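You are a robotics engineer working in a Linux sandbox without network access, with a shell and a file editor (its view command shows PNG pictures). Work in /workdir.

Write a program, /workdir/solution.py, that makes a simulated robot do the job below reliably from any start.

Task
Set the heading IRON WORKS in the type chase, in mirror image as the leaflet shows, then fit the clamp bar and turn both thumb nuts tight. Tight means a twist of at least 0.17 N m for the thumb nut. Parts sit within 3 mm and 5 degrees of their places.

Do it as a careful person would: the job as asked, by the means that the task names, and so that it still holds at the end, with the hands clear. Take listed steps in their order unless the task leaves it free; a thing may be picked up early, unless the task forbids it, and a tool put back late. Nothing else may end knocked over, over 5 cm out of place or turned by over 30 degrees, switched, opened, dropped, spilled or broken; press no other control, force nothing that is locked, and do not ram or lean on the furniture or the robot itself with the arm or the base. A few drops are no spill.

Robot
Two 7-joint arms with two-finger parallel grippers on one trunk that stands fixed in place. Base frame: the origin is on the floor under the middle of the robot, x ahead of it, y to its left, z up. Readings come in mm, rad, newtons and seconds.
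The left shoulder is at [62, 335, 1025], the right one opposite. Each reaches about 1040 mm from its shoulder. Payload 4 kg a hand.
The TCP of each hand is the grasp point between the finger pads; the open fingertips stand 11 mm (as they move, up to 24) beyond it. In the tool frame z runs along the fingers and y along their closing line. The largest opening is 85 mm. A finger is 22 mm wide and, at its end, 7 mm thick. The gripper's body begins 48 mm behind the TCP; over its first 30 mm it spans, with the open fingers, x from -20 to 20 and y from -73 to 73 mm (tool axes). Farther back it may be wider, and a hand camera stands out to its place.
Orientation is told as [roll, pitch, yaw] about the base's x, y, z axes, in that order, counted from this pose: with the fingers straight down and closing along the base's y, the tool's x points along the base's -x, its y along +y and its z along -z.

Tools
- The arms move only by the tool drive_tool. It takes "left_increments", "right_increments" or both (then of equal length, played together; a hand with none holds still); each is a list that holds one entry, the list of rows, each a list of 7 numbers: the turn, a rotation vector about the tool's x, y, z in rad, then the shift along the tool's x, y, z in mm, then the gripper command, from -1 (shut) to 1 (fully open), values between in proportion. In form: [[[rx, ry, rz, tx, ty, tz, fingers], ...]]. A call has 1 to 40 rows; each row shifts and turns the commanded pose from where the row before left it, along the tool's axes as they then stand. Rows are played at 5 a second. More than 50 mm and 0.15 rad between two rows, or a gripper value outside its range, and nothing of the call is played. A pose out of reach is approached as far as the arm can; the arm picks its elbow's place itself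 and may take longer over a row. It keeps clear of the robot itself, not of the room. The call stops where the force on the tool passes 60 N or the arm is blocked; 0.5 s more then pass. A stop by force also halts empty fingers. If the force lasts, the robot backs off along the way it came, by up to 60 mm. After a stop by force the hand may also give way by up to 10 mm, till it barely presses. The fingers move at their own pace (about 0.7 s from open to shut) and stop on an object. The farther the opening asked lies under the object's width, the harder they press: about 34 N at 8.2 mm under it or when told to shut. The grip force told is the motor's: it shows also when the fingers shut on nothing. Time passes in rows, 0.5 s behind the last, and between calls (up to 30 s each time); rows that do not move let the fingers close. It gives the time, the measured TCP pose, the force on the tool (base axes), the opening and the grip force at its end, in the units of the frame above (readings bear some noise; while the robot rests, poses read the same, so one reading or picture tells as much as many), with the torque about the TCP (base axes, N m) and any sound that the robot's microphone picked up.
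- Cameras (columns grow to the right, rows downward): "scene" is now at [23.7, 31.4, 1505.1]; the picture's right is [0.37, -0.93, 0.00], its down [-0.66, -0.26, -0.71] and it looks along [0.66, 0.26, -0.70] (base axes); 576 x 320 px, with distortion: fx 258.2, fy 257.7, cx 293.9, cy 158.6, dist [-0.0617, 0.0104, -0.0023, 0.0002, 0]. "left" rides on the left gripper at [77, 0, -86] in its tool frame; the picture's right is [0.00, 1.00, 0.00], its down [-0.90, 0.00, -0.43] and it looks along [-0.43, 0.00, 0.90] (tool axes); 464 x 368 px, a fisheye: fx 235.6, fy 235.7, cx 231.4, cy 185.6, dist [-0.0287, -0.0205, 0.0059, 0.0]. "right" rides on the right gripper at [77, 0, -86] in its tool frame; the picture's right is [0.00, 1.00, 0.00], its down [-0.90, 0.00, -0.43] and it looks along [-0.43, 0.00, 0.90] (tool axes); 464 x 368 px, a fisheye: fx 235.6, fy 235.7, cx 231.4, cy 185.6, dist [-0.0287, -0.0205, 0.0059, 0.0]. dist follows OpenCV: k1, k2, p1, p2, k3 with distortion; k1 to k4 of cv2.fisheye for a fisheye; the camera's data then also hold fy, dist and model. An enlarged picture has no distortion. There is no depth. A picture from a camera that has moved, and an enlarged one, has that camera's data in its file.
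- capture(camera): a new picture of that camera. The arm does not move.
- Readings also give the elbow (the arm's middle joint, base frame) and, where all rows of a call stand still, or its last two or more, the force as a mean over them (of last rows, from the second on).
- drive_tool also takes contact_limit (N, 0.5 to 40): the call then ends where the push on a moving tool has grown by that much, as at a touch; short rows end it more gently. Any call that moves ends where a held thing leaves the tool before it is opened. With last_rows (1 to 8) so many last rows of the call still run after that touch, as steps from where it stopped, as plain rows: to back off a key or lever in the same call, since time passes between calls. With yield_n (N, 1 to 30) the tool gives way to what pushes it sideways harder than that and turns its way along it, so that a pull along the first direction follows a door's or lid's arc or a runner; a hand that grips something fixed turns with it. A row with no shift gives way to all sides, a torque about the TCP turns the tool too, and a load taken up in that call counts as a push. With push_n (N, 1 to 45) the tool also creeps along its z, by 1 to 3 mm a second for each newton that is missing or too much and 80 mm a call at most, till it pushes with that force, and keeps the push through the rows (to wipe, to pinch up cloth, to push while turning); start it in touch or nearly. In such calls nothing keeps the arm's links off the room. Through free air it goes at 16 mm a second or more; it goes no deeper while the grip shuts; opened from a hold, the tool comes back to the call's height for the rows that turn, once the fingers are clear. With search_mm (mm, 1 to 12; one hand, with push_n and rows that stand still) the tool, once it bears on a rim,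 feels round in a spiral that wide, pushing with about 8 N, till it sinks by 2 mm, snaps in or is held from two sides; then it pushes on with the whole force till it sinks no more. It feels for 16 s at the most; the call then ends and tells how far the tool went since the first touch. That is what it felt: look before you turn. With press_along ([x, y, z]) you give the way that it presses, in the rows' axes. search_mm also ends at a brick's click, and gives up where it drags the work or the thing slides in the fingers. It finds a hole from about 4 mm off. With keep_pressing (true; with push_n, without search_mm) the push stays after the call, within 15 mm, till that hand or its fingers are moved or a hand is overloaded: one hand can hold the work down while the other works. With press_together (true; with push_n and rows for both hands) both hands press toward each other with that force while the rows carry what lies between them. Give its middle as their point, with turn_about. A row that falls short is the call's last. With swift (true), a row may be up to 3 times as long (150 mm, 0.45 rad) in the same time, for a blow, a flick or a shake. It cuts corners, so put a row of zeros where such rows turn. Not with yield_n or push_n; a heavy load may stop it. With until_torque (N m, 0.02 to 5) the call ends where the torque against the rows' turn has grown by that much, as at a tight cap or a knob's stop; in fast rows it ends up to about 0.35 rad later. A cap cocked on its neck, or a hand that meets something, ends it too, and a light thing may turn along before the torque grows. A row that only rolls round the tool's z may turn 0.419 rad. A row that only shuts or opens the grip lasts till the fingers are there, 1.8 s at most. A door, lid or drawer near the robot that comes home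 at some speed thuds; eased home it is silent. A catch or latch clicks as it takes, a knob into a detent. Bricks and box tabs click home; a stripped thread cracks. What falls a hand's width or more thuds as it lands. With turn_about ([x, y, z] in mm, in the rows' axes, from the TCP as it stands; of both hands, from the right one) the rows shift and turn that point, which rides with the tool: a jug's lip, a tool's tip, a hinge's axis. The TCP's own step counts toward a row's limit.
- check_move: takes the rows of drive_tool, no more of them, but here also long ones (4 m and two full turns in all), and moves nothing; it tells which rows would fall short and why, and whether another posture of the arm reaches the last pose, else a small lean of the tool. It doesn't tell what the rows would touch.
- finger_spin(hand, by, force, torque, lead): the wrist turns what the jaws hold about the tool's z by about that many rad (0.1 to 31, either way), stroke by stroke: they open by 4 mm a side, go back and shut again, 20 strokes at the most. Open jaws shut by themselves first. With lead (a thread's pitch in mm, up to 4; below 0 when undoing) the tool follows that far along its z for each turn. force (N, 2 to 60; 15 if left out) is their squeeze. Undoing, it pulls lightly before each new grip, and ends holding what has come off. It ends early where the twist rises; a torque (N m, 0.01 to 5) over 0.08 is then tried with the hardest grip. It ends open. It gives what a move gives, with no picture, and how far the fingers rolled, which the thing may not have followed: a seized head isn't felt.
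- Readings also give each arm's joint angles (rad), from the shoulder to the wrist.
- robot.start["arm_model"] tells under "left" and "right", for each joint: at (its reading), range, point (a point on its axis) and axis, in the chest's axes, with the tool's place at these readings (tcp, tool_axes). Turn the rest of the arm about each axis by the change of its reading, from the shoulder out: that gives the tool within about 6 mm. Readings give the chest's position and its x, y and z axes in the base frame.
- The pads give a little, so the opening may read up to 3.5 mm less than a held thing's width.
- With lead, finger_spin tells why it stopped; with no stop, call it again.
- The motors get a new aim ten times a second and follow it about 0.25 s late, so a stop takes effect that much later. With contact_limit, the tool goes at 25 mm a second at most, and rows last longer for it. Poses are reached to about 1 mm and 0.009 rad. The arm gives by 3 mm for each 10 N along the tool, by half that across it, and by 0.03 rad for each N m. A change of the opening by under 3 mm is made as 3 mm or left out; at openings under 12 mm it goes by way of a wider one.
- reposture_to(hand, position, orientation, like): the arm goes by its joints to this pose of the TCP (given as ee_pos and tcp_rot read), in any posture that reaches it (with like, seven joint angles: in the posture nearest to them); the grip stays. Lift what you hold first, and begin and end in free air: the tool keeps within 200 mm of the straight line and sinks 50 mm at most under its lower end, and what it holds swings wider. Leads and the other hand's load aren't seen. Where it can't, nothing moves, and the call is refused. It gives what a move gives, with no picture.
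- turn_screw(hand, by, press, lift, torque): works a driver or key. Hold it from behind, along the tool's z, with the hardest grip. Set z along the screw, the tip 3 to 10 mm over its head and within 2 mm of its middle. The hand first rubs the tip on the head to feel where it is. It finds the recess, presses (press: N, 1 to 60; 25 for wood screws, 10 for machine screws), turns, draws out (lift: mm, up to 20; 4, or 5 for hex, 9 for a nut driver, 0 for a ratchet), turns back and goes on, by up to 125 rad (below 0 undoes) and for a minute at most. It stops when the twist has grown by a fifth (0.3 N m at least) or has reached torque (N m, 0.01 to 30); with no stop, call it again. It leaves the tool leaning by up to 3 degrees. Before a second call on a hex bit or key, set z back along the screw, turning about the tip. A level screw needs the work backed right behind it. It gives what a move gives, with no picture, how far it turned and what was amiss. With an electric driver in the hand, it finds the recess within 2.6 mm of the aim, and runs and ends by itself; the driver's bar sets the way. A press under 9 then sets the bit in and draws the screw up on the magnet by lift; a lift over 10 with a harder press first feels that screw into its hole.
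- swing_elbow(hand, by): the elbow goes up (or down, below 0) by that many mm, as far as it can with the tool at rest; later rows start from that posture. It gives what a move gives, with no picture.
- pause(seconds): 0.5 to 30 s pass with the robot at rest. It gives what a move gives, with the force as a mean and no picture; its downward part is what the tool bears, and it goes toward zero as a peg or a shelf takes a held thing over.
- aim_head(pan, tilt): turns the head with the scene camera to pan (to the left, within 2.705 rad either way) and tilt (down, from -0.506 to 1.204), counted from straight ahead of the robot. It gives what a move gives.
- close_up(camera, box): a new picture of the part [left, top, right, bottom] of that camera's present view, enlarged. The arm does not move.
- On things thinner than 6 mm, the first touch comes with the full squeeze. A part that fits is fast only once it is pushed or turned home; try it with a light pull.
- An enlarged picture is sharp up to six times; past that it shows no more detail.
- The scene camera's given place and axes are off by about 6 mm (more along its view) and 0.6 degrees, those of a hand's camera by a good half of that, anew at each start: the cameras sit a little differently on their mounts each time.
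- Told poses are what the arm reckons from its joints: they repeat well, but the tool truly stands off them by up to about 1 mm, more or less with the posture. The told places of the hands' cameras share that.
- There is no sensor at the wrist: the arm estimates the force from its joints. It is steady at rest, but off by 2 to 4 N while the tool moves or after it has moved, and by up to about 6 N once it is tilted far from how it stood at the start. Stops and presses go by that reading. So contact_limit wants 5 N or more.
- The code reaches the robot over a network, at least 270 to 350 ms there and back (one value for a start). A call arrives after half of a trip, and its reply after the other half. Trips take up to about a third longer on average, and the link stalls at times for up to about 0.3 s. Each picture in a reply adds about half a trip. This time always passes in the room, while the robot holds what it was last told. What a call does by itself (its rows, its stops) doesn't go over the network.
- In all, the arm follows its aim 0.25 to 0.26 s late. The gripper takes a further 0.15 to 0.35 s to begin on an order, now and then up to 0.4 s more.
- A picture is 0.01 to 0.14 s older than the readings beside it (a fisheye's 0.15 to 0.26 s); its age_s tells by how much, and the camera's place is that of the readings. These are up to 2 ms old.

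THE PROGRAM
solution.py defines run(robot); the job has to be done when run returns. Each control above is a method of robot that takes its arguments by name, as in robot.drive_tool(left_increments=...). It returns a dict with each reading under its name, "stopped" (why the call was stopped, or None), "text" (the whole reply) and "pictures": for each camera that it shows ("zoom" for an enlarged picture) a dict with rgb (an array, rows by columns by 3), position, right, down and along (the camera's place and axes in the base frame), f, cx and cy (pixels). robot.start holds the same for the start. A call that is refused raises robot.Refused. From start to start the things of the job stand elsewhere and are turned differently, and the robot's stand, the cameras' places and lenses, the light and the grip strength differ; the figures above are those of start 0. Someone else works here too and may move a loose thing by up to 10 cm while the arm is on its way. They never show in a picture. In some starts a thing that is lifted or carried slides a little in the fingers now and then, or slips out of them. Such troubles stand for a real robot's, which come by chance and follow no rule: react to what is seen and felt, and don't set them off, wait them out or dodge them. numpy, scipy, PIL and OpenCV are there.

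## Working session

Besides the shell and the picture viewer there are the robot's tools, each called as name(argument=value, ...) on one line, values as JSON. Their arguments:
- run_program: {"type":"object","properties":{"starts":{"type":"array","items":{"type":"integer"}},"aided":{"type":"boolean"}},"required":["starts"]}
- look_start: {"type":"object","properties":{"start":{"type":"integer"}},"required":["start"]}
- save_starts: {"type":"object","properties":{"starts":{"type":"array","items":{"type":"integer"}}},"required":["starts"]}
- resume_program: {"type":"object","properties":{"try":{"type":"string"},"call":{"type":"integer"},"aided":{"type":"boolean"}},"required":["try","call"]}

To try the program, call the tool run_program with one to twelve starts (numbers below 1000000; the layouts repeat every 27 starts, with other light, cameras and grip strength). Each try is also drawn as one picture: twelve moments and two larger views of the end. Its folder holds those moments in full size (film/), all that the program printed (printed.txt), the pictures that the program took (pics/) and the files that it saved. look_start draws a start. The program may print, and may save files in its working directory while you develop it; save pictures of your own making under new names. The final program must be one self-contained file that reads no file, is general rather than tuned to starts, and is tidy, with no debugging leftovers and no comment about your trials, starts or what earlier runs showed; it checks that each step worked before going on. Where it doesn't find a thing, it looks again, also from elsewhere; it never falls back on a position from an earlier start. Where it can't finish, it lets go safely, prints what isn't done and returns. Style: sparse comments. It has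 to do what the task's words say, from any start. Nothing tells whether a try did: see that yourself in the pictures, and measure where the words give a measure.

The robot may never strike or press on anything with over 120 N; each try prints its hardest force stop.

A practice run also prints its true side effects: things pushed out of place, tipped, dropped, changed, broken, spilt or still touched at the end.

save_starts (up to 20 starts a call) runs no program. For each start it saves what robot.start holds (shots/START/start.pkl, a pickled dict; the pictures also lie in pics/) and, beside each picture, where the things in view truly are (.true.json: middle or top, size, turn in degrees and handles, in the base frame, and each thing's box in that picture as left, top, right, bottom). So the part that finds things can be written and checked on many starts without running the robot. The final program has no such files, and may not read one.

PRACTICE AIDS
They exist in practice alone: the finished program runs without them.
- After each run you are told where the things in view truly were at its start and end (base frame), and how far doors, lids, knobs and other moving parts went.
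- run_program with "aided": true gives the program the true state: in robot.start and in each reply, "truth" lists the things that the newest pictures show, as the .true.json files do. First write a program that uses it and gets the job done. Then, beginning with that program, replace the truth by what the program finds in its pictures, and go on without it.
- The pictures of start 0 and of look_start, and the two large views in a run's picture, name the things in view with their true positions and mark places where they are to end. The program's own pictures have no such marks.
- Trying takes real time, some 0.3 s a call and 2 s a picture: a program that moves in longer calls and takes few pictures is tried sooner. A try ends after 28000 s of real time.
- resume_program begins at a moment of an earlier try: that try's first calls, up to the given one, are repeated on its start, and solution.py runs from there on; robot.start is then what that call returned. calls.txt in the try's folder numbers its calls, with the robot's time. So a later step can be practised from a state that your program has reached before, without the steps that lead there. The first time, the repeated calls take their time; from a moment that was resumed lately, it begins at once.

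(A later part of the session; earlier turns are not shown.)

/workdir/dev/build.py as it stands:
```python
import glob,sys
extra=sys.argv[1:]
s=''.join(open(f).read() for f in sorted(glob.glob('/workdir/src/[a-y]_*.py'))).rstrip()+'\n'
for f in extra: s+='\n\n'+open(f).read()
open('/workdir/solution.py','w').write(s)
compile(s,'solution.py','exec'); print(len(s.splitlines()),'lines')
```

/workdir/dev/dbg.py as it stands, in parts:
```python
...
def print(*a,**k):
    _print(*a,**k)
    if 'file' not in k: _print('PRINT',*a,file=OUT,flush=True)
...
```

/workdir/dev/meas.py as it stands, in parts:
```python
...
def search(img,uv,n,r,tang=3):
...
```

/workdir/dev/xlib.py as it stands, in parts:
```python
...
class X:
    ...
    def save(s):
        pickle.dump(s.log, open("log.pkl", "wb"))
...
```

```bash
cd /workdir && cat src/e_hands.py
```

```text
# ---------------------------------------------------------------- picking and placing

class Grasp:
    """A way to hold a part. grip is the hand's pose in the part's frame."""

    def __init__(self, arm, grip, width, spare):
        self.arm, self.grip, self.width, self.spare = arm, grip, width, spare
        self.seen = None


def pinch(width, x=0.0, y=0.0, z=0.0, yaw=0.0, lean=0.0):
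    """The hand's pose with the fingertips at a point, leaning about their closing line."""
    return flat(x, y, z, yaw) @ frame(turn=(0, lean, 0)) @ flat(z=fingertip(width))


def pad_share(length, height, x, z, lean):
    """How much of a face the pads cover with their tips at (x, z) from its middle, as a share of a full grip."""
    u, v = np.meshgrid(np.linspace(-0.47, 0.47, 15) * length - x, np.linspace(-0.47, 0.47, 15) * height - z)
    covered = (abs(u * np.cos(lean) - v * np.sin(lean)) < 11) & (u * np.sin(lean) + v * np.cos(lean) > 0)
    return min(1.0, covered.mean() * length * height / (min(length, 22) * min(height, 13)))


class Handler(Scene):
    """Moves parts about."""

    def __init__(self, robot):
        super().__init__(robot)
        self.grasp = None
        self.lost, self.disturbed = [], False
        self.chance = np.random.default_rng(0)

    def clearance(self, hand, opening, obstacles):
        points = apply(hand, hand_points(round(opening)))
        daring = np.clip(3 * self.setbacks - 3, 0, 12)
        return min([self.table.room_at(points).min() + daring, 3 * (points[:, 2].min() - self.level)]
                   + [box_distance(apply(inv(pose), points), box).min() for pose, box in obstacles
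                      if apart(pose, hand) < 250])

    def slack(self, arm, hand, lift=CARRY):
        return min(arm.slack(hand), arm.slack(raised(hand, lift)))

    def fitting_grips(self, step, chase):
        """The width that the left hand spans to put a part in its place, and the grips that are in reach."""
        place = chase @ step.place
        if step.kind == "nut":
            width, grips = 24, [pinch(24, z=2.5, yaw=self.left.bearing(place[:3, 3]) + PI - yaw_of(place))]
        elif step.kind == "bar":
            width, grips = 46, [pinch(46, 0, 6, 5.5, yaw) for yaw in (PI / 2, -PI / 2)]
        else:
            half = SHAPES[step.kind].size[0] / 2
            back = max(0.0, 12.5 - half) if step.place[0, 3] + half < WALL - 1 else 0.0
            width, grips = 30, [pinch(30, -back, 0, 11.7, yaw) for yaw in (0, PI)]
        return width, [grip for grip in grips if self.slack(self.left, place @ grip, CARRY - FLOOR) > 0
                       and self.room(place @ grip, width + 6) > 0]

    def workable(self, part, options, obstacles, most=12):
        """Of (cost, arm, grip, width), the grasps that are in reach and have room, best first."""
        rated = []
        for cost, arm, grip, width in sorted(options, key=lambda option: option[0]):
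            hand = part.pose @ grip
            slack = self.slack(arm, hand)
            for spare in (12.0, 7.0) if slack > 0 else ():
                room = self.clearance(hand, width + spare, obstacles)
                if room > 1.5 and self.clearance(hand, width, obstacles) > 0.5:
                    cost += self.chance.normal() * min(self.setbacks, 3) - min(room, 6) - min(slack, 30) / 15
                    rated.append((cost - 0.4 * spare, Grasp(arm, grip, width, spare)))
                    break
            if len(rated) >= 5 * most:
                break
        return [grasp for _, grasp in sorted(rated, key=lambda pair: pair[0])[:most]]

    def direct_grasp(self, part, step, obstacles):
        """A grasp that serves both for picking the part and for fitting it."""
        if not part.upright:
            return None
        arm, options = self.left, []
        width, grips = self.fitting_grips(step, self.chase)
        for grip, turn in itertools.product(grips, np.arange(0, 2 * PI - 0.01, part.shape.period)):
            swing = arm.twist(part.pose @ flat(yaw=turn) @ grip) - arm.twist(self.chase @ step.place @ grip)
            options.append((0.5 * abs(swing), arm, flat(yaw=turn) @ grip, width))
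        return next(iter(self.workable(part, options, obstacles, 4)), None)

    def shifting_grasps(self, part, up):
        """Grasps with either hand, leaning if need be, that can leave a part with this axis of its own up."""
        in_chase = inv(self.chase) @ part.pose
        if (self.on_chase(part) and part.shape.size[1] == 30 and part.upright and in_chase[2, 3] < FLOOR + 3
                and abs(in_chase[1, 0]) < 0.1):
            place = flat(*in_chase[:3, 3])
            width, grips = self.fitting_grips(Step(part.kind, place, part.kind), self.chase)
            return [Grasp(self.left, inv(in_chase) @ place @ grip, width, 4.0) for grip in grips]
        rest = centre_of(part.kind) @ inv(righting(face_up(part.pose)))
        size = abs(part.shape.size @ rest[:3, :3])
        round_sided = part.kind == "nut" and abs(rest[2, 2]) > 0.9
        lying = raised(righting(up), -lowest(part.kind, righting(up)))
        options = []
        for turn in np.arange(0, 2 * PI - 0.01, PI / 8 if round_sided else PI / 2):
            axes = rest @ flat(yaw=turn)
            length, width, height = size if abs(np.cos(turn)) > 0.5 else size[[1, 0, 2]]
            if width > 60 or abs(axes[:3, 1] @ up) > 0.1:
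                continue
            face = (length, height)
            if part.kind == "nut" and width > 20:
                face = (6, height) if round_sided else (length, 6)
            rolls = {0.0, 0.1, -0.1, -round(np.arcsin((part.pose @ axes)[2, 1]), 1)}
            offsets = (-30, -15, 0, 15, 30) if part.kind == "bar" else (-6, -3, 0, 3, 6)
            depths = np.maximum(height / 2 - np.array([22, 16, 13, 10, 7, 4]), 2 - height / 2)
            for lean, x, depth in itertools.product(np.arange(-10, 11) / 10, offsets, set(depths)):
                z = depth + 11 * abs(np.sin(lean))
                share = pad_share(*face, x, z, lean)
                for roll in rolls if share > 0.3 and z > height / 2 - 15 else ():
                    grip = axes @ frame(turn=(roll, 0, 0)) @ pinch(width, x, 0, z, 0, lean)
                    hand, landing = part.pose @ grip, lying @ grip
                    tilts = tilt_of(hand), tilt_of(landing)
                    if (max(tilts) < 1.01 and abs(hand[2, 1]) < 0.6
                            and apply(landing, hand_points(round(width)))[:, 2].min() > 1.1):
                        cost = (6 * sum(tilts) + 25 * abs(roll) + 15 * abs(hand[2, 1]) - 8 * share
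                                + 6 * abs(x) / max(length, 20))
                        options += [(cost + 2 * (arm is not self.active), arm, grip, width)
                                    for arm in (self.left, self.right)]
        return self.workable(part, options, self.obstacles(part))

    def can_right(self, part, obstacles):
        """Whether a part lies on its side, with room for a hand to lean over its top."""
        top = part.pose[:3, 2]
        hands = [flat(*part.centre[:2], self.level + 10, np.arctan2(top[1], top[0]) + turn) @ pinch(30, lean=lean)
                 for turn, lean in ((0, 0.9), (PI, -0.7))]
        return abs(top[2]) < 0.1 and any(self.slack(arm, hand) > 8 and self.clearance(hand, 42, obstacles) > 4
                                         for arm in (self.left, self.right) for hand in hands)

    def free_place(self, part, grasp, up, step=None, keep_off=()):
        """A bare place on the table where this grasp can leave the part, ready for its step."""
        obstacles = self.obstacles(part) + list(keep_off)
        lying = frame(turn=rotation_vector(righting(part.pose[:3, :3] @ up) @ part.pose)) @ inv(centre_of(part.kind))
        lying = raised(lying, -lowest(part.kind, lying))
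        if apply(lying @ grasp.grip, hand_points(round(grasp.width)))[:, 2].min() < 1:
            return None
        reach = STRETCH + WRIST * np.sin(tilt_of(lying @ grasp.grip))
        half = np.sort(part.shape.size)[1] / 2
        grid = np.mgrid[-400:401:15, -500:501:15, 0:1].reshape(3, -1).T + self.spot(self.chase)
        room = np.min([box_distance(apply(inv(pose), grid), box) for pose, box in obstacles], axis=0) - half
        firm = np.array([cv2.pointPolygonTest(self.firm_ground, (x, y), True) for x, y, _ in grid])
        good = ((room > 12) & (firm > -15 - 5 * self.setbacks) & (self.table.margin(grid) > half + 20)
                & (norm(grid[:, :2] - self.left.shoulder[:2], axis=1) < STRETCH - 10)
                & (norm(grid[:, :2] - grasp.arm.shoulder[:2], axis=1) < reach))
        cost = (norm(grid - part.pose[:3, 3], axis=1) + 0.5 * norm(grid - self.chase[:3, 3], axis=1)
                - 8 * np.minimum(room, 42 if up[2] > 0.9 and half < 20 else 75)
                + 20 * self.setbacks * self.chance.normal(size=len(grid)))
        outline = part.shape.samples[:, :3]
        turns = sorted(np.arange(-5, 7) * PI / 6, key=abs)
        for point, turn in itertools.product(grid[good][np.argsort(cost[good])][:150], turns):
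            there = Part(part.kind, flat(*point, turn) @ lying)
            hand, edges = there.pose @ grasp.grip, apply(there.pose, outline)
            if (self.slack(grasp.arm, hand) > 5 and self.table.margin(edges).min() > 18
                    and self.clearance(hand, grasp.width + 8, obstacles) > 3 and depth_in(edges, obstacles).max() < -10
                    and (not step or self.direct_grasp(there, step, obstacles) or self.can_right(there, obstacles))):
                return there.pose

    def lose(self, part):
        """Notes that a part lies about there, in no known pose."""
        self.lost.append(part)
        self.disturbed |= apart(part.pose, self.chase) < 200

    def pick(self, part, grasp):
        arm, hand = grasp.arm, part.pose @ grasp.grip
        arm.gap = grasp.width + grasp.spare
        if norm(rotation_vector(inv(hand) @ arm.aim)) > 0.15 or apart(hand, arm.aim) > 6:
            self.go(arm, raised(hand, HOVER), arm.gap)
        arm.move(raised(hand, 26), settle=1)
        blocked = arm.drive(hand, contact_limit=8) and arm.pose[2, 3] > hand[2, 3] + 2
        if not blocked:
            arm.fingers(grasp.width - 10)
        if part in self.loose:
            self.loose.remove(part)
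        if blocked or not -2.5 < arm.opening - grasp.width < (2.5 if part.upright else 7):
            arm.fingers(grasp.width + grasp.spare)
            self.lose(part)
            raise Trouble("the fingers met something on the way down" if blocked else "the fingers did not close on it")
        miss = inv(hand) @ arm.pose
        grasp.grip = grasp.grip @ frame(miss[:3, 3] * [1, 0, 1], rotation_vector(miss) * EY)
        self.held, self.grasp = part, grasp

    def bear(self, *poses, **options):
        """Takes the held part through these poses of its own; returns why the arm stopped short, or None."""
        arm, part = self.grasp.arm, self.held
        stopped = arm.drive(*[pose @ self.grasp.grip for pose in poses], **options)
        part.pose = arm.pose @ inv(self.grasp.grip)
        if arm.opening < self.grasp.width - 4 or "left the tool" in (stopped or ""):
            self.held = None
            self.lose(part)
            arm.fingers(self.grasp.width + 4)
            self.rise(arm, 90)
            raise Trouble("it slipped out of the fingers")
        return stopped

    def aloft(self, pose):
        """A pose of the held part, at the height where it and the hand pass over everything."""
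        hand = apply(pose @ self.grasp.grip, hand_points(round(self.grasp.width)))
        return raised(pose, self.level + CARRY - min(lowest(self.held.kind, pose), hand[:, 2].min()))

    def route(self, start, end):
        """The held part's way, which goes round the chase and not over it where that is not much longer."""
        arm, grip = self.grasp.arm, self.grasp.grip
        radius = norm(self.held.shape.size[:2]) / 2
        x, y = SHAPES["chase"].size[:2] / 2 + radius + 5
        abreast = np.clip(apply(inv(self.chase), end[:3, 3])[0], -x, x)
        points = apply(self.chase, [(a, b, 0) for a in (-x, abreast, x) for b in (-y, y)])
        stops = [shifted(end, (point - end[:3, 3]) * [1, 1, 0]) for point in points]
        stops = [stop for stop in stops if arm.slack(stop @ grip) > 0 and self.room(stop @ grip) > 5]
        weight = 12 if self.held.kind == "bar" else 2.5

        def cost(way):
            total = 10.0 * len(way)
            for a, b in itertools.pairwise(way):
                line = apply(inv(self.chase), np.linspace(a[:3, 3], b[:3, 3], 25)) * [1, 1, 0]
                over = box_distance(line, ((RAIL_END + radius / 2, -55, 0), (100, 55, 0))) < radius - 5
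                total += apart(a, b) * (1 + weight * over.mean())
            return total

        return min(([start, *via, end] for n in range(3) for via in itertools.permutations(stops, n)), key=cost)

    def carry(self, pose):
        """Takes the held part to above a pose."""
        arm, grip = self.grasp.arm, self.grasp.grip
        way = self.route(self.aloft(arm.aim @ inv(grip)), self.aloft(pose))
        way = [hand @ inv(grip) for hand in self.clear_way(arm, *[stop @ grip for stop in way])]
        if self.bear(*way, step=28.0) or not arm.arrived():
            raise Trouble("the arm did not get there with it")

    def release(self, spare):
        self.grasp.arm.fingers(self.grasp.arm.opening + spare)
        part, self.held = self.held, None
        return part

    def put_down(self, pose):
        arm = self.grasp.arm
        self.carry(pose)
        self.bear(raised(pose, 16), settle=0)
        self.bear(raised(pose, -0.5), contact_limit=6)
        settled = self.held.pose[2, 3] < pose[2, 3] + 3 and abs(arm.opening - self.grasp.width) < 2
        part = self.release(8.0)
        part.pose, part.score = pose, 0.6
        if settled and part.upright:
            self.loose.append(part)
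        else:
            self.lose(part)
        self.rise(arm)

    def plan_shift(self, part, step, keep_off):
        """A grasp and a place: upright if that can be had, else a quarter turn nearer to it, else as it lies."""
        now = face_up(part.pose)
        ups = [EZ] if now[2] > 0.9 else [EZ, now] if now[2] > -0.9 else [EY, -EY, EX, -EX, now]
        for up in ups if lowest(part.kind, part.pose) < self.level + 4 and max(abs(part.pose[2, :3])) > 0.98 else [now]:
            for grasp in self.shifting_grasps(part, up):
                pose = self.free_place(part, grasp, up, step if up[2] > -0.9 else None, keep_off)
                if pose is not None:
                    return grasp, pose
        return None, None

    def shift(self, part, step=None, keep_off=(), depth=0):
        """Moves a part to a free place on the table, or else a neighbour that is in the way of that."""
        grasp, pose = self.plan_shift(part, step, keep_off)
        if grasp is None:
            near = [other for other in self.loose
                    if other is not part and other.kind in NEEDED and apart(other.pose, part.pose) < 90]
            if near and not depth:
                return self.shift(min(near, key=lambda other: apart(other.pose, part.pose)), None,
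                                  [(flat(*self.spot(part.pose)), ((-60, -60, 0), (60, 60, 20)))], 1)
            self.loose.remove(part)
            self.lose(part)
            if self.setbacks:
                self.shove(part)
            raise Trouble("the fingers have no room to grip it")
        if not self.recheck(part, grasp):
            return self.seek(part.kind, part.pose)
        self.pick(part, grasp)
        self.put_down(pose)

    def shove(self, part):
        """Pushes a part a little way with the shut fingers."""
        obstacles, outline = self.obstacles(), apply(part.pose, part.shape.samples[:, :3])
        yaw = yaw_of(part.pose @ inv(righting(face_up(part.pose))))
        plans = []
        for arm, quarter, turn, lean, share in itertools.product(
                (self.left, self.right), range(4), (0, PI), (0, 0.4, -0.4), (0.2, 0.5, 0.75)):
            heading = flat(*part.centre[:2], outline[:, 2].min(), yaw + quarter * PI / 2)
            way, local = 30 * heading[:3, 0], apply(inv(heading), outline)
            back = local[:, 0].min() - 15 - 10 * abs(lean)
            hand = heading @ pinch(0, back, 0, share * local[:, 2].max() + 11 * abs(lean), turn, lean)
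            if (min(self.slack(arm, hand), arm.slack(shifted(hand, way))) > 0
                    and self.table.margin(outline + way).min() > 10
                    and self.clearance(hand, 0, obstacles + [part.solid]) > 1.5
                    and self.clearance(shifted(hand, way), 0, obstacles) > 0.5):
                cost = (max(-15, depth_in(outline + way, obstacles).max()) + 5 * share + 5 * abs(lean)
                        + 0.2 * norm(part.centre + way - arm.shoulder) + self.setbacks * self.chance.normal())
                plans.append((cost, arm, hand, way))
        for _, arm, hand, way in sorted(plans, key=lambda plan: plan[0])[:1]:
            self.go(arm, raised(hand, HOVER), 0)
            if not arm.drive(hand, contact_limit=8):
                arm.drive(shifted(hand, way), contact_limit=12, step=3.0)
                arm.drive(shifted(arm.pose, -0.1 * way), settle=0)
                part.pose = shifted(part.pose, 0.8 * way)
            self.rise(arm, 90)

    def take(self, step):
        """Gets a part for this step into the left hand, held as the step needs it."""
        checked = None
        for _ in range(8):
            self.find_lost()
            parts = sorted((p for p in self.loose if p.kind == step.kind), key=lambda p: (p is not checked, -p.score))
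            plans = ((part, self.direct_grasp(part, step, self.obstacles(part))) for part in parts)
            part, grasp = next((plan for plan in plans if plan[1]), (None, None))
            if not parts:
                self.seek(step.kind)
            elif grasp is None:
                self.shift(parts[0], step)
            elif part is checked:
                self.pick(part, grasp)
                return self.match_turn(step)
            elif self.recheck(part, grasp):
                checked = part
            else:
                self.seek(step.kind, part.pose)
        raise Trouble("it could not be picked up")

    def match_turn(self, step):
        """Counts a symmetric part as turned so that the grip on it is one that can fit it."""
        part, grasp = self.held, self.grasp
        grips = self.fitting_grips(step, self.chase)[1]
        turns = [flat(yaw=turn) for turn in np.arange(0, 2 * PI - 0.01, part.shape.period)]
        turn = min(turns, key=lambda turn: min(norm(turn @ grasp.grip - grip) for grip in grips))
        part.pose, grasp.grip = part.pose @ inv(turn), turn @ grasp.grip

    def find_lost(self):
        while self.lost:
            self.seek(self.lost[0].kind, self.lost[0].pose)
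            before, self.vain_searches = self.lost.pop(0), 0
            for part in self.loose:
                # A nut looks the same from both sides, so it counts as facing the way that it did.
                if (part.kind == before.kind == "nut" and apart(part.pose, before.pose) < 35
                        and part.pose[:3, 2] @ before.pose[:3, 2] < -0.5):
                    part.pose = part.pose @ NUT_OVER
```

```bash
cd /workdir && cat > dev/x6.py <<'EOF'
def run(robot):
    print(robot.start['text'])
    print(robot.start['stopped'])
    r=robot.close_up(camera='left',box=[130,140,330,340])
    for t in r.get('truth',[]): print(t.get('name'),t.get('centre'),t.get('yaw'),t.get('tilt'))
EOF
python dev/build.py dev/x6.py; python - <<'EOF'
from PIL import Image
import glob
fs=sorted(glob.glob('/workdir/runs/044_start213/pics/*_zoom.png'))
import re
sel=[f for f in fs if 276<=int(re.search(r'/(\d+)_zoom',f)[1])<=312]
print(sel)
ims=[Image.open(f).convert('RGB') for f in sel][:12]
W=Image.new('RGB',(1600,1200))
for i,im in enumerate(ims):
    im.thumbnail((400,400)); W.paste(im,((i%4)*400,(i//4)*400))
W.save('/workdir/v.png')
EOF
```

```text
2141 lines
['/workdir/runs/044_start213/pics/277_zoom.png', '/workdir/runs/044_start213/pics/279_zoom.png', '/workdir/runs/044_start213/pics/281_zoom.png', '/workdir/runs/044_start213/pics/293_zoom.png', '/workdir/runs/044_start213/pics/297_zoom.png', '/workdir/runs/044_start213/pics/300_zoom.png', '/workdir/runs/044_start213/pics/301_zoom.png', '/workdir/runs/044_start213/pics/310_zoom.png', '/workdir/runs/044_start213/pics/312_zoom.png']
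```

View /workdir/v.png

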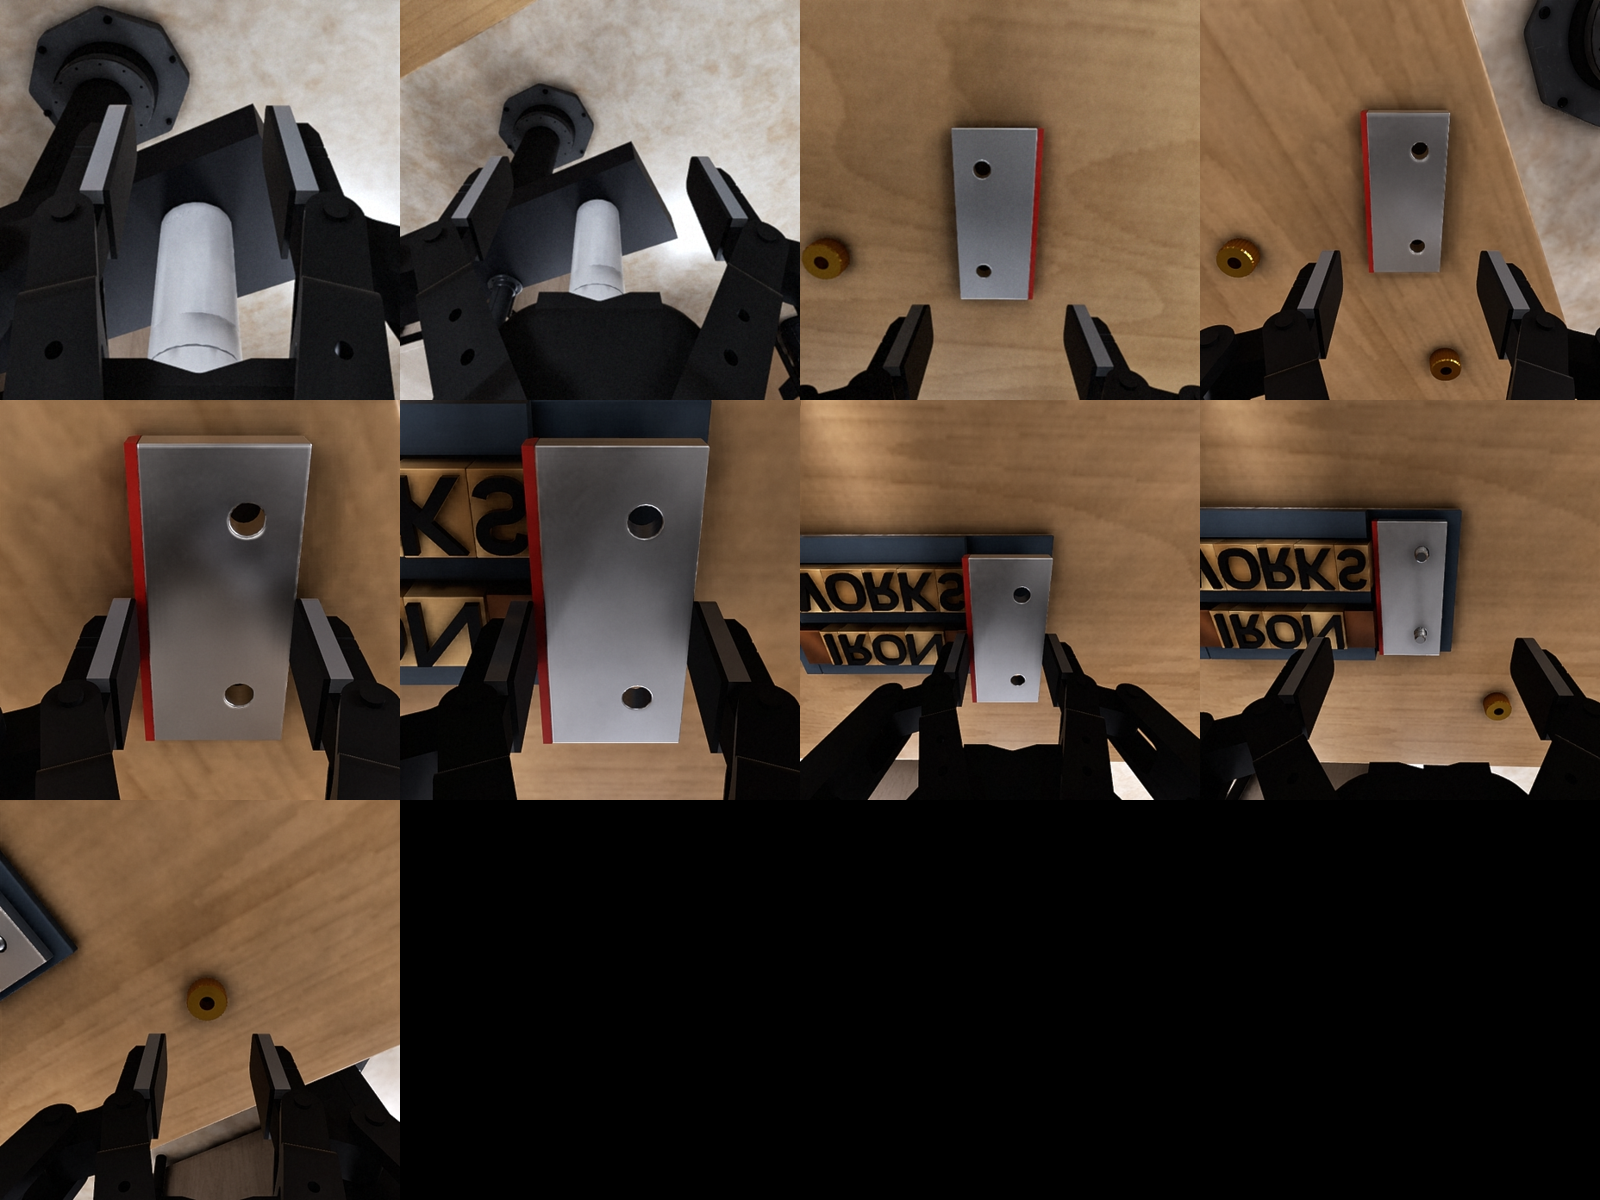

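```bash
cd /workdir && python - <<'EOF'
from PIL import Image
import glob
fs=sorted(glob.glob('/workdir/runs/044_start213/pics/*_zoom.png'))
import re
sel=[f for f in fs if 313<=int(re.search(r'/(\d+)_zoom',f)[1])][:16]
print([f[-12:] for f in sel])
ims=[Image.open(f).convert('RGB') for f in sel]
W=Image.new('RGB',(1600,1600))
for i,im in enumerate(ims):
    im.thumbnail((400,400)); W.paste(im,((i%4)*400,(i//4)*400))
W.save('/workdir/v.png')
EOF
```

```text
['316_zoom.png', '318_zoom.png', '319_zoom.png', '335_zoom.png', '337_zoom.png', '340_zoom.png', '342_zoom.png', '344_zoom.png', '346_zoom.png', '348_zoom.png', '356_zoom.png', '358_zoom.png', '360_zoom.png', '362_zoom.png', '364_zoom.png', '366_zoom.png']
```

View /workdir/v.png

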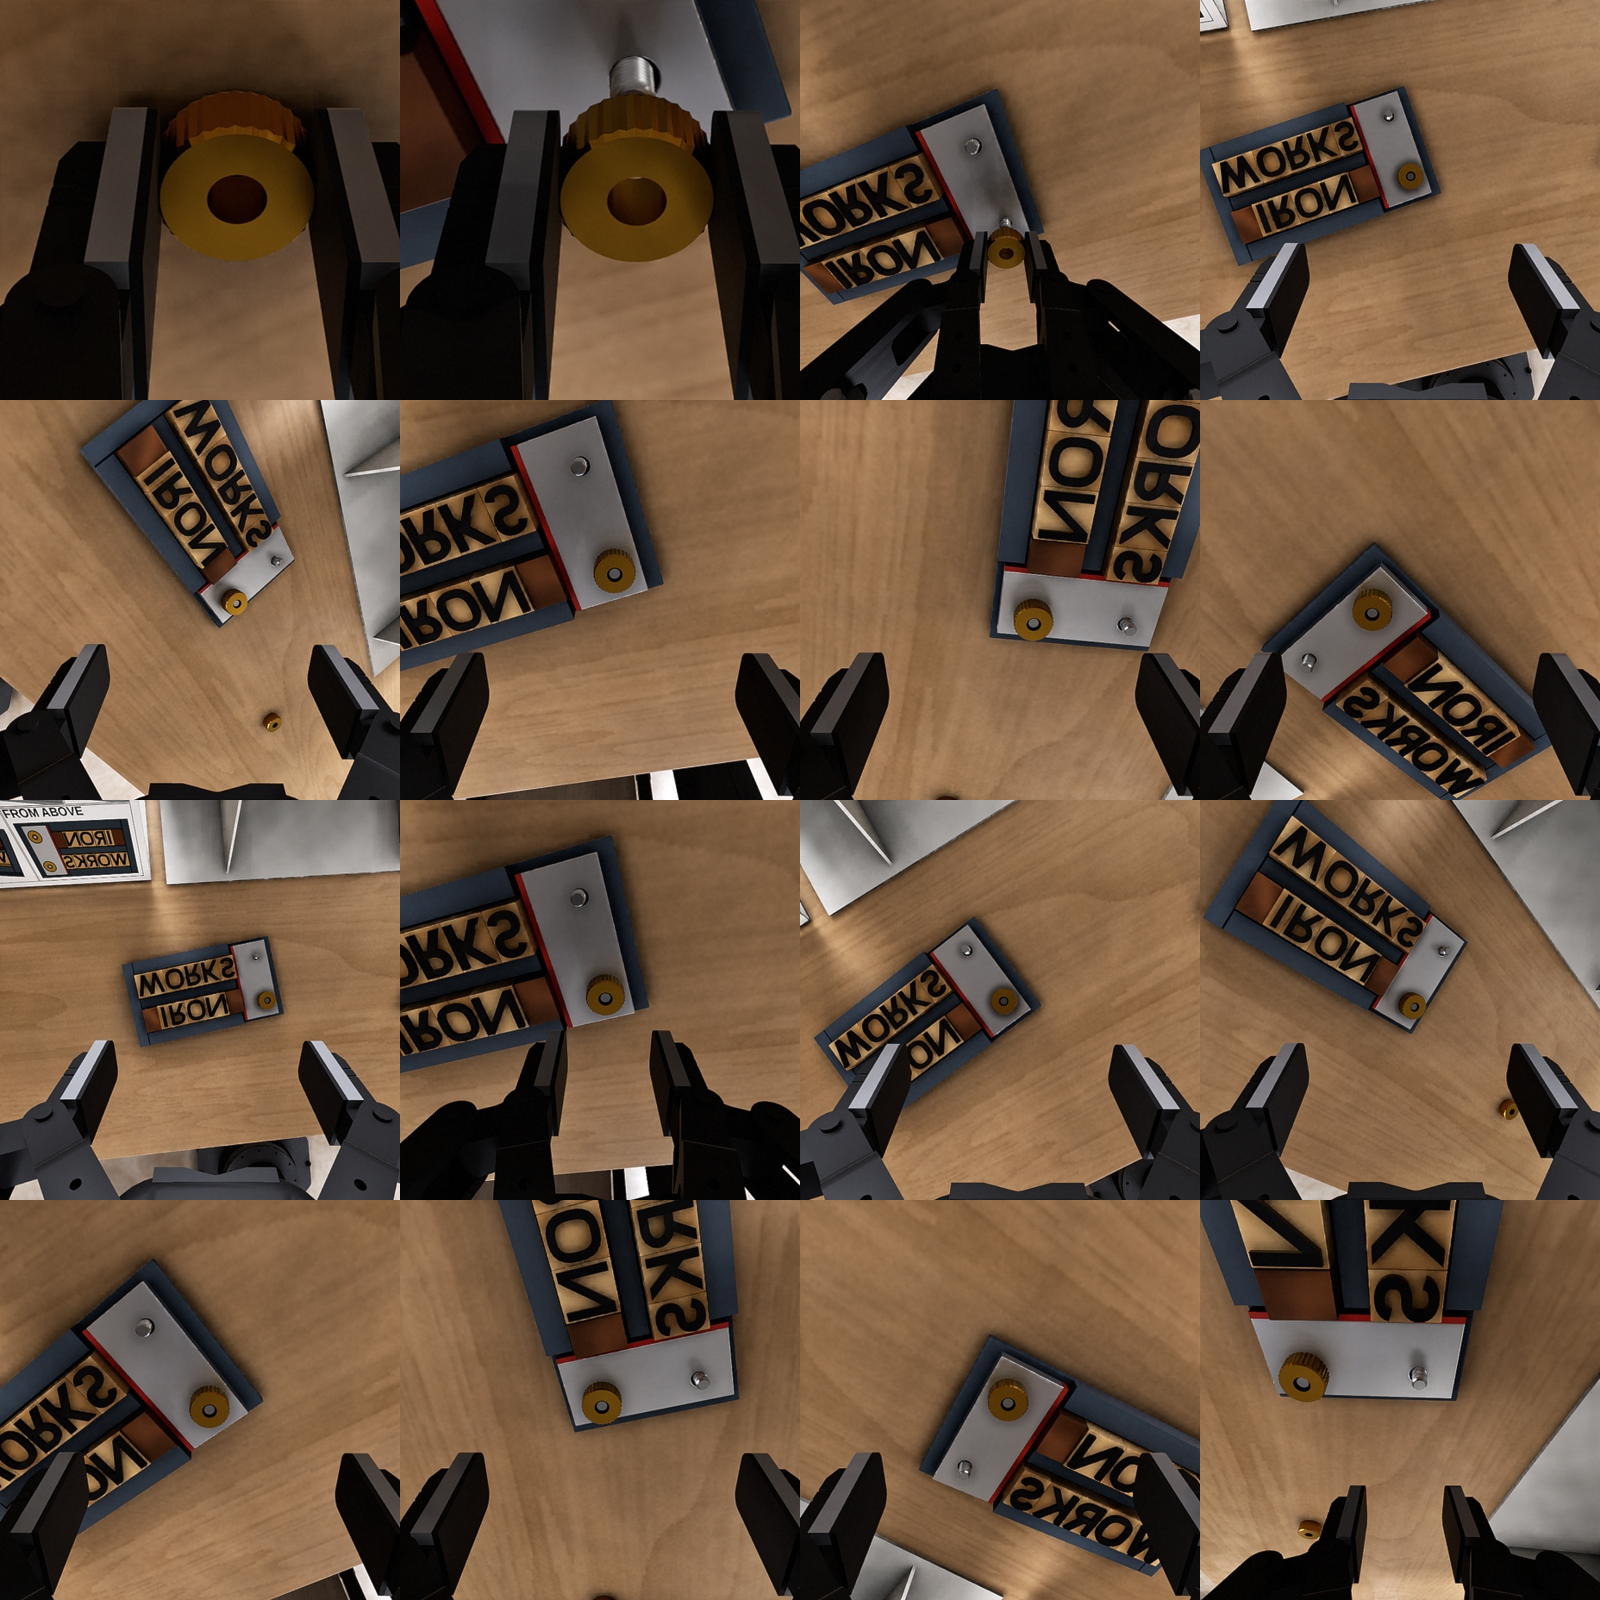

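resume_program(try="044_start213", call=289, aided=true)

```text
start 213: the program ran to its end; ended at 781 s after 1 calls; force stops 0; side effects: none; picture: runs/045_start213/film.png
truly, at the start (base frame, mm): type chase middle [702.0, 200.0, 755.0], turned 91.0 degrees; spacing block middle [579.0, -14.0, 749.0], turned 10.0 degrees; letter i block middle [585.0, 300.0, 752.0], turned 113.0 degrees; letter r block middle [771.0, 345.0, 752.0], turned -127.0 degrees; letter o block middle [637.0, 44.0, 752.0], turned 15.0 degrees; letter n block middle [678.0, 419.0, 752.0], turned -166.0 degrees; spacing block middle [829.0, 387.0, 749.0], turned -2.0 degrees; letter w block middle [556.0, -78.0, 752.0], turned 77.0 degrees; letter o block middle [636.0, 480.0, 752.0], turned 26.0 degrees; letter r block middle [611.0, 248.0, 752.0], turned 81.0 degrees; letter k block middle [816.0, 18.0, 752.0], turned -51.0 degrees; letter s block middle [550.0, 473.0, 752.0], turned -145.0 degrees; clamp bar middle [706.0, -201.0, 745.0], turned -85.0 degrees; thumb nut middle [587.0, 50.0, 746.0], turned -29.0 degrees; thumb nut middle [673.0, -99.0, 746.0], turned 10.0 degrees; letter e block middle [690.0, 560.0, 752.0], turned -90.0 degrees
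truly, at the end (base frame, mm): type chase middle [712.0, 195.0, 755.0], turned 98.0 degrees; spacing block middle [679.0, 268.0, 759.0], turned 98.0 degrees; letter i block middle [682.0, 252.0, 762.0], turned 98.0 degrees; letter r block middle [684.0, 234.0, 762.0], turned 98.0 degrees; letter o block middle [729.0, 234.0, 762.0], turned 98.0 degrees; letter n block middle [691.0, 184.0, 762.0], turned -82.0 degrees; spacing block middle [694.0, 159.0, 759.0], turned -82.0 degrees; letter w block middle [725.0, 265.0, 762.0], turned 98.0 degrees; letter o block middle [687.0, 210.0, 762.0], turned 98.0 degrees; letter r block middle [732.0, 211.0, 762.0], turned 98.0 degrees; letter k block middle [735.0, 188.0, 762.0], turned 98.0 degrees; letter s block middle [738.0, 166.0, 762.0], turned -82.0 degrees; clamp bar middle [720.0, 129.0, 755.0], turned 97.0 degrees; thumb nut middle [692.0, 117.0, 766.0], turned -26.0 degrees; thumb nut middle [673.0, -99.0, 746.0], turned 10.0 degrees; slide leaflet middle [956.0, 25.0, 873.0], turned 90.0 degrees
clock: 780.2
left_ee_pos: [670.6, 125.3, 789.0]
left_tcp_rot: [-0.016, -0.005, 2.815]
left_ft_force: [1.4, -0.6, -0.8]
left_mean force: [1.36, -0.62, -0.71]
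left_ft_torque: [-0.05, 0.43, 0.01]
left_opening: 0.0
left_finger_force: 19.0
left_joint angles: [-0.031, 1.299, -1.157, 0.958, 1.115, 1.421, -0.504]
left_elbow: [463.2, 352.1, 1144.1]
right_ee_pos: [393.0, -501.1, 1061.1]
right_tcp_rot: [0.006, 0.004, 2.674]
right_ft_force: [0.1, -0.7, -2.1]
right_mean force: [0.15, -0.73, -2.09]
right_ft_torque: [-0.06, -0.21, -0.04]
right_opening: 54.3
right_finger_force: 0.2
right_joint angles: [-0.344, 0.155, 0.155, 1.639, -0.021, 1.344, 0.035]
right_elbow: [121.0, -358.1, 1440.0]
chest position: [-0.0, -0.0, 1024.8]
chest axes: [[1.0, 0.0, 0.0], [0.0, 1.0, 0.0], [0.0, 0.0, 1.0]]
head pan, tilt: [0.176, 0.84]
fingers rolled: 3.142
strokes: 2
stopped: the grip shut on nothing
the grip shut on nothing
type chase [712.0, 195.0, 755.0] 98.0 0
spacing block [679.0, 268.0, 759.0] 98.0 0
letter i block [682.0, 252.0, 762.0] 98.0 0
letter r block [684.0, 234.0, 762.0] 98.0 0
letter o block [729.0, 234.0, 762.0] 98.0 0
letter n block [691.0, 184.0, 762.0] -82.0 0
spacing block [694.0, 159.0, 759.0] -82.0 0
letter w block [725.0, 265.0, 762.0] 98.0 0
letter o block [687.0, 210.0, 762.0] 98.0 0
letter r block [732.0, 211.0, 762.0] 98.0 0
letter k block [735.0, 188.0, 762.0] 98.0 0
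letter s block [738.0, 166.0, 762.0] -82.0 0
clamp bar [720.0, 129.0, 755.0] 97.0 0
thumb nut [692.0, 117.0, 766.0] -26.0 0
thumb nut [673.0, -99.0, 746.0] 10.0 0
slide leaflet [956.0, 25.0, 873.0] 90.0 0
```

```bash
cd /workdir && cp solution_v7.py solution.py; grep -n "^PITCH\|PITCH" src/a_geom.py; ls runs/044_start217; for f in $(ls -d runs/0[3-4]*/ | tail -70); do [ -f $f/trace.txt ] && grep -H "^[0-9]* spin" $f/trace.txt | sed -e 's/runs.//' -e 's/\/*trace.txt//' -e 's/spin[^ ]* l//' -e 's/F \[[^]]*\]//' | cut -c1-220; done | tail -130
```

```text
90:STUD_X, STUD_Y, STUD_TOP, PITCH = -74.0, 30.0, 30.0, 1.25
calls.txt
film
film.png
pics
printed.txt
solution.py
032_start203:484  t 1243.8 [679.3, 120.9, 790.7]  op 35.6 q7 2.8  fingers rolled=15.708 strokes=6
032_start203:487  t 1320.4 [679.3, 121.1, 787.4]  op 35.2 q7 2.1  fingers rolled=17.977 strokes=6
032_start203:489  t 1358.0 [679.4, 121.3, 788.9]  op 35.2 q7 0.2 the twist at the wrist rose to the torque asked for fingers rolled=4.067 strokes=4
032_start203:491  t 1387.5 [679.4, 121.2, 789.7]  op 35.2 q7 0.2 the twist at the wrist rose to the torque asked for fingers rolled=2.967 strokes=4
032_start203:515  t 1483.7 [738.3, 128.8, 792.7]  op 35.2 q7 2.7  fingers rolled=15.359 strokes=6
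032_start203:517  t 1557.1 [738.6, 128.8, 785.7]  op 35.2 q7 2.7  fingers rolled=15.708 strokes=6
032_start203:519  t 1609.2 [738.2, 129.0, 788.8]  op 35.2 q7 -0.6 the twist at the wrist rose to the torque asked for fingers rolled=6.946 strokes=5
032_start203:521  t 1622.8 [738.9, 129.1, 789.8]  op 35.2 q7 -0.6 the twist at the wrist rose to the torque asked for fingers rolled=0.017 strokes=2
042_start201:271  t 725.6 [666.9, 291.1, 791.5]  op 35.9 q7 2.9  fingers rolled=15.882 strokes=6
042_start201:273  t 794.6 [667.2, 291.5, 787.8]  op 35.7 q7 2.9  fingers rolled=15.882 strokes=6
042_start201:275  t 845.9 [667.4, 290.4, 789.6]  op 35.9 q7 1.1 it turns too hard, or the strokes slip, at about 0.28 N m fingers rolled=7.295 strokes=5
042_start201:277  t 882.3 [666.9, 290.8, 790.4]  op 35.7 q7 1.0 the twist at the wrist rose to the torque asked for fingers rolled=4.276 strokes=4
042_start201:373  t 1136.3 [645.2, 235.3, 792.9]  op 35.7 q7 2.8  fingers rolled=15.882 strokes=6
042_start201:375  t 1206.2 [645.5, 235.5, 788.9]  op 36.3 q7 2.9  fingers rolled=15.882 strokes=6
042_start201:377  t 1285.2 [645.1, 235.1, 787.5]  op 36.8 q7 1.1  fingers rolled=13.928 strokes=7
042_start201:379  t 1348.5 [645.8, 235.1, 789.2]  op 36.8 q7 0.3  fingers rolled=6.58 strokes=7
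042_start201:381  t 1413.0 [644.5, 235.5, 789.9]  op 36.3 q7 1.2  fingers rolled=7.662 strokes=8
042_start201:383  t 1482.5 [645.5, 234.4, 791.7]  op 36.8 q7 0.4 the twist at the wrist rose to the torque asked for fingers rolled=6.72 strokes=9
042_start201:385  t 1498.1 [644.8, 235.0, 789.3]  op 36.8 q7 0.3 the twist at the wrist rose to the torque asked for fingers rolled=0.384 strokes=2
042_start206:102  t 332.6 [746.7, 216.3, 790.2]  op 35.2 q7 2.8  fingers rolled=15.533 strokes=6
042_start206:104  t 400.4 [746.8, 216.1, 788.0]  op 35.6 q7 2.6  fingers rolled=15.359 strokes=6
042_start206:106  t 446.9 [747.1, 216.3, 789.3]  op 35.6 q7 -0.2 the twist at the wrist rose to the torque asked for fingers rolled=7.051 strokes=5
042_start206:108  t 485.1 [746.6, 216.0, 790.2]  op 36.4 q7 -0.2 the twist at the wrist rose to the torque asked for fingers rolled=2.81 strokes=5
042_start206:226  t 803.3 [689.0, 201.1, 790.8]  op 36.0 q7 2.7  fingers rolled=15.533 strokes=6
042_start206:228  t 871.5 [689.2, 200.6, 789.3]  op 35.6 q7 2.8  fingers rolled=15.708 strokes=6
042_start206:230  t 924.6 [688.7, 201.0, 787.7]  op 35.6 q7 0.6 the twist at the wrist rose to the torque asked for fingers rolled=6.51 strokes=6
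042_start206:232  t 967.1 [688.9, 200.8, 790.9]  op 35.6 q7 1.1 the twist at the wrist rose to the torque asked for fingers rolled=4.189 strokes=5
043_start1001:165  t 444.8 [750.2, 259.6, 792.4]  op 36.5 q7 2.7  fingers rolled=15.359 strokes=6
043_start1002:185  t 517.1 [749.4, 320.0, 790.2]  op 35.5 q7 2.6  fingers rolled=15.184 strokes=6
043_start1003:121  t 362.0 [745.9, 383.1, 795.5]  op 36.8 q7 2.8  fingers rolled=15.533 strokes=6
043_start1019:128  t 342.9 [713.1, 106.0, 791.6]  op 36.4 q7 2.8  fingers rolled=15.533 strokes=6
```

```bash
cd /workdir && cat dev/load.py dev/ed.py dev/nuttest.py dev/nutdrop.py dev/build.py; ls runs/*/log.pkl | tail -50
```

```text
import glob,pickle,time,json,types
G={}
for f in sorted(glob.glob('/workdir/src/[a-y]_*.py')): exec(compile(open(f).read(),f,'exec'),G)
globals().update({k:v for k,v in G.items() if not k.startswith('__')})
np.set_printoptions(precision=2,suppress=True,linewidth=200)
def kind_of(n): return {'type chase':'chase','spacing block':'spacer','clamp bar':'bar','thumb nut':'nut'}.get(n, n[7].upper() if n.startswith('letter') else None)
def mkarm(e=None,op=85): return types.SimpleNamespace(lens=np.zeros(6) if e is None else np.array(e,float),opening=op)
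def overlay(view,items,z=2,cover=()):
    im=cv2.resize((255*(view.rgb/255)**.7).astype(np.uint8),None,fx=z,fy=z,interpolation=cv2.INTER_CUBIC)
    for shape,pose in items:
        local=inv(view.camera)@pose; s=visible_samples(view,shape,local,cover)
        for uv in view.pixels(apply(local,s[:,:3])): cv2.circle(im,tuple(int(q) for q in (uv+.5)*z),1,(0,255,0),-1)
    return im[...,::-1].copy()
def loadlog(d):
    L=pickle.load(open(glob.glob(f'/workdir/runs/{d}*/log.pkl')[0] if '/' not in d else d,'rb'))
    for e in L:
        if e.get('pic') is not None and e['pic']['rgb'].ndim<3: e['pic']['rgb']=cv2.imdecode(e['pic']['rgb'],1)
    return L
def viewof(e,lens=None): return View(e['pic'],mkarm(e['lens'] if lens is None else lens,e['opening']))
def sub(f,a,b,n=1):
    s=open(f).read(); assert s.count(a)>=1,(f,a)
    if n==1: assert s.count(a)==1,(f,a,s.count(a))
    open(f,'w').write(s.replace(a,b))
def between(f,a,b,new):
    s=open(f).read(); i=s.index(a); j=s.index(b,i); open(f,'w').write(s[:i]+new+s[j:])
A,B,C,D,E,F=['/workdir/src/'+n for n in ('a_geom.py','b_vision.py','c_arm.py','d_job.py','e_hands.py','f_job.py')]
STEPS[:] = [BAR, *NUTS]
def _truth(j):
    r=j.robot.capture(camera='scene'); r2=j.robot.capture(camera='left'); T={}
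    for t in (r.get('truth') or [])+(r2.get('truth') or []):
        if kind_of(t['name'])=='nut': T[tuple(t['centre'])]=(t['centre'],t['yaw'],'tilt',t['tilt'])
    tr('TRUTH',list(T.values()))
_wrap('put_down',lambda j,r,p:_truth(j))
_wrap('find_lost',lambda j,r:tr('NUTS',[_pp(p) for p in j.loose if p.kind=='nut']))
_wrap('pick',lambda j,r,p,g:tr('PICKED',_pp(p),g.arm.side,g.width,split(p.pose@g.grip)[1]))
# pretend the first nut is upside down, so that it is turned over and then truly is
_fn=Job.fit_nut; _k=[0]
def _f(self,step):
    _k[0]+=1
    if _k[0]==1:
        self.held.pose,self.grasp.grip=self.held.pose@NUT_OVER,NUT_OVER@self.grasp.grip
        raise Trouble('pretend')
    if _k[0]==2: self.chase=self.chase@flat(1.5,2.0)
    try: _fn(self,step)
    finally: _truth(self)
Job.fit_nut=_f
STEPS[:] = [BAR, NUTS[0]]
def _truth(j):
    r=j.robot.capture(camera='scene'); T={}
    for t in (r.get('truth') or []):
        if kind_of(t['name'])=='nut': T[tuple(t['centre'])]=(t['centre'],t['yaw'],'tilt',t['tilt'])
    tr('TRUTH',list(T.values()))
_wrap('pick',lambda j,r,p,g:tr('PICKED',_pp(p),g.arm.side,g.width,split(p.pose@g.grip)[1]))
_wrap('locate',lambda j,r,*a:r and _truth(j))
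_n=[0]; _c0=Job.carry
def _c1(self,pose):
    if sys._getframe(1).f_code.co_name=='fit' and self.held.kind=='nut' and _n[0]<2:
        _n[0]+=1; rng=np.random.default_rng(int(abs(self.chase[0,3]*1000))%100000+_n[0]); arm=self.grasp.arm
        self.loose=[p for p in self.loose if p.kind!='nut' or setattr(p,'kind','E') is None]
        for _ in range(30):
            p=pose@flat(rng.uniform(-50,60),rng.uniform(-70,50)); d=apply(flat(yaw=rng.uniform(0,6.3)),35*EX)
            if all(arm.slack(self.aloft(q)@self.grasp.grip)>0 and self.room(self.aloft(q)@self.grasp.grip)>5 for q in (shifted(p,d),shifted(p,-d))): break
        _c0(self,shifted(p,d)); tr('DROP',apply(inv(self.chase),p[:3,3])); g=arm.gap; arm.gap=27; arm.drive(self.aloft(shifted(p,-d))@self.grasp.grip,step=24.,settle=1); arm.fingers(g)
        try: self.bear(settle=1)
        finally: _truth(self)
    _c0(self,pose)
Job.carry=_c1
def _t(self,step):
    self.left.spin(.3); self.left.move(self.hand_at_nut(step)); self.check(step); _truth(self); raise DeadEnd('test ends')
Job.tighten=_t
import glob,sys
extra=sys.argv[1:]
s=''.join(open(f).read() for f in sorted(glob.glob('/workdir/src/[a-y]_*.py'))).rstrip()+'\n'
for f in extra: s+='\n\n'+open(f).read()
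open('/workdir/solution.py','w').write(s)
compile(s,'solution.py','exec'); print(len(s.splitlines()),'lines')
runs/018_start109/log.pkl
runs/018_start110/log.pkl
runs/018_start112/log.pkl
runs/018_start113/log.pkl
runs/018_start114/log.pkl
runs/024_start111/log.pkl
runs/024_start115/log.pkl
runs/024_start116/log.pkl
runs/024_start117/log.pkl
runs/024_start119/log.pkl
runs/024_start160/log.pkl
runs/025_start121/log.pkl
runs/025_start122/log.pkl
runs/025_start123/log.pkl
runs/025_start124/log.pkl
runs/025_start126/log.pkl
runs/025_start127/log.pkl
runs/025_start128/log.pkl
runs/025_start129/log.pkl
runs/025_start130/log.pkl
runs/025_start131/log.pkl
runs/025_start132/log.pkl
runs/025_start134/log.pkl
runs/026_start111/log.pkl
runs/026_start119/log.pkl
runs/026_start124/log.pkl
runs/026_start127/log.pkl
runs/027_start111/log.pkl
runs/027_start119/log.pkl
runs/027_start124/log.pkl
runs/027_start127/log.pkl
runs/028_start111/log.pkl
runs/028_start119/log.pkl
runs/028_start124/log.pkl
runs/028_start127/log.pkl
runs/029_start111/log.pkl
runs/029_start119/log.pkl
runs/029_start124/log.pkl
runs/029_start127/log.pkl
runs/029_start132/log.pkl
runs/030_start118/log.pkl
runs/030_start126/log.pkl
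runs/032_start201/log.pkl
runs/032_start203/log.pkl
runs/042_start201/log.pkl
runs/042_start206/log.pkl
runs/043_start1001/log.pkl
runs/043_start1002/log.pkl
runs/043_start1003/log.pkl
runs/043_start1019/log.pkl
```

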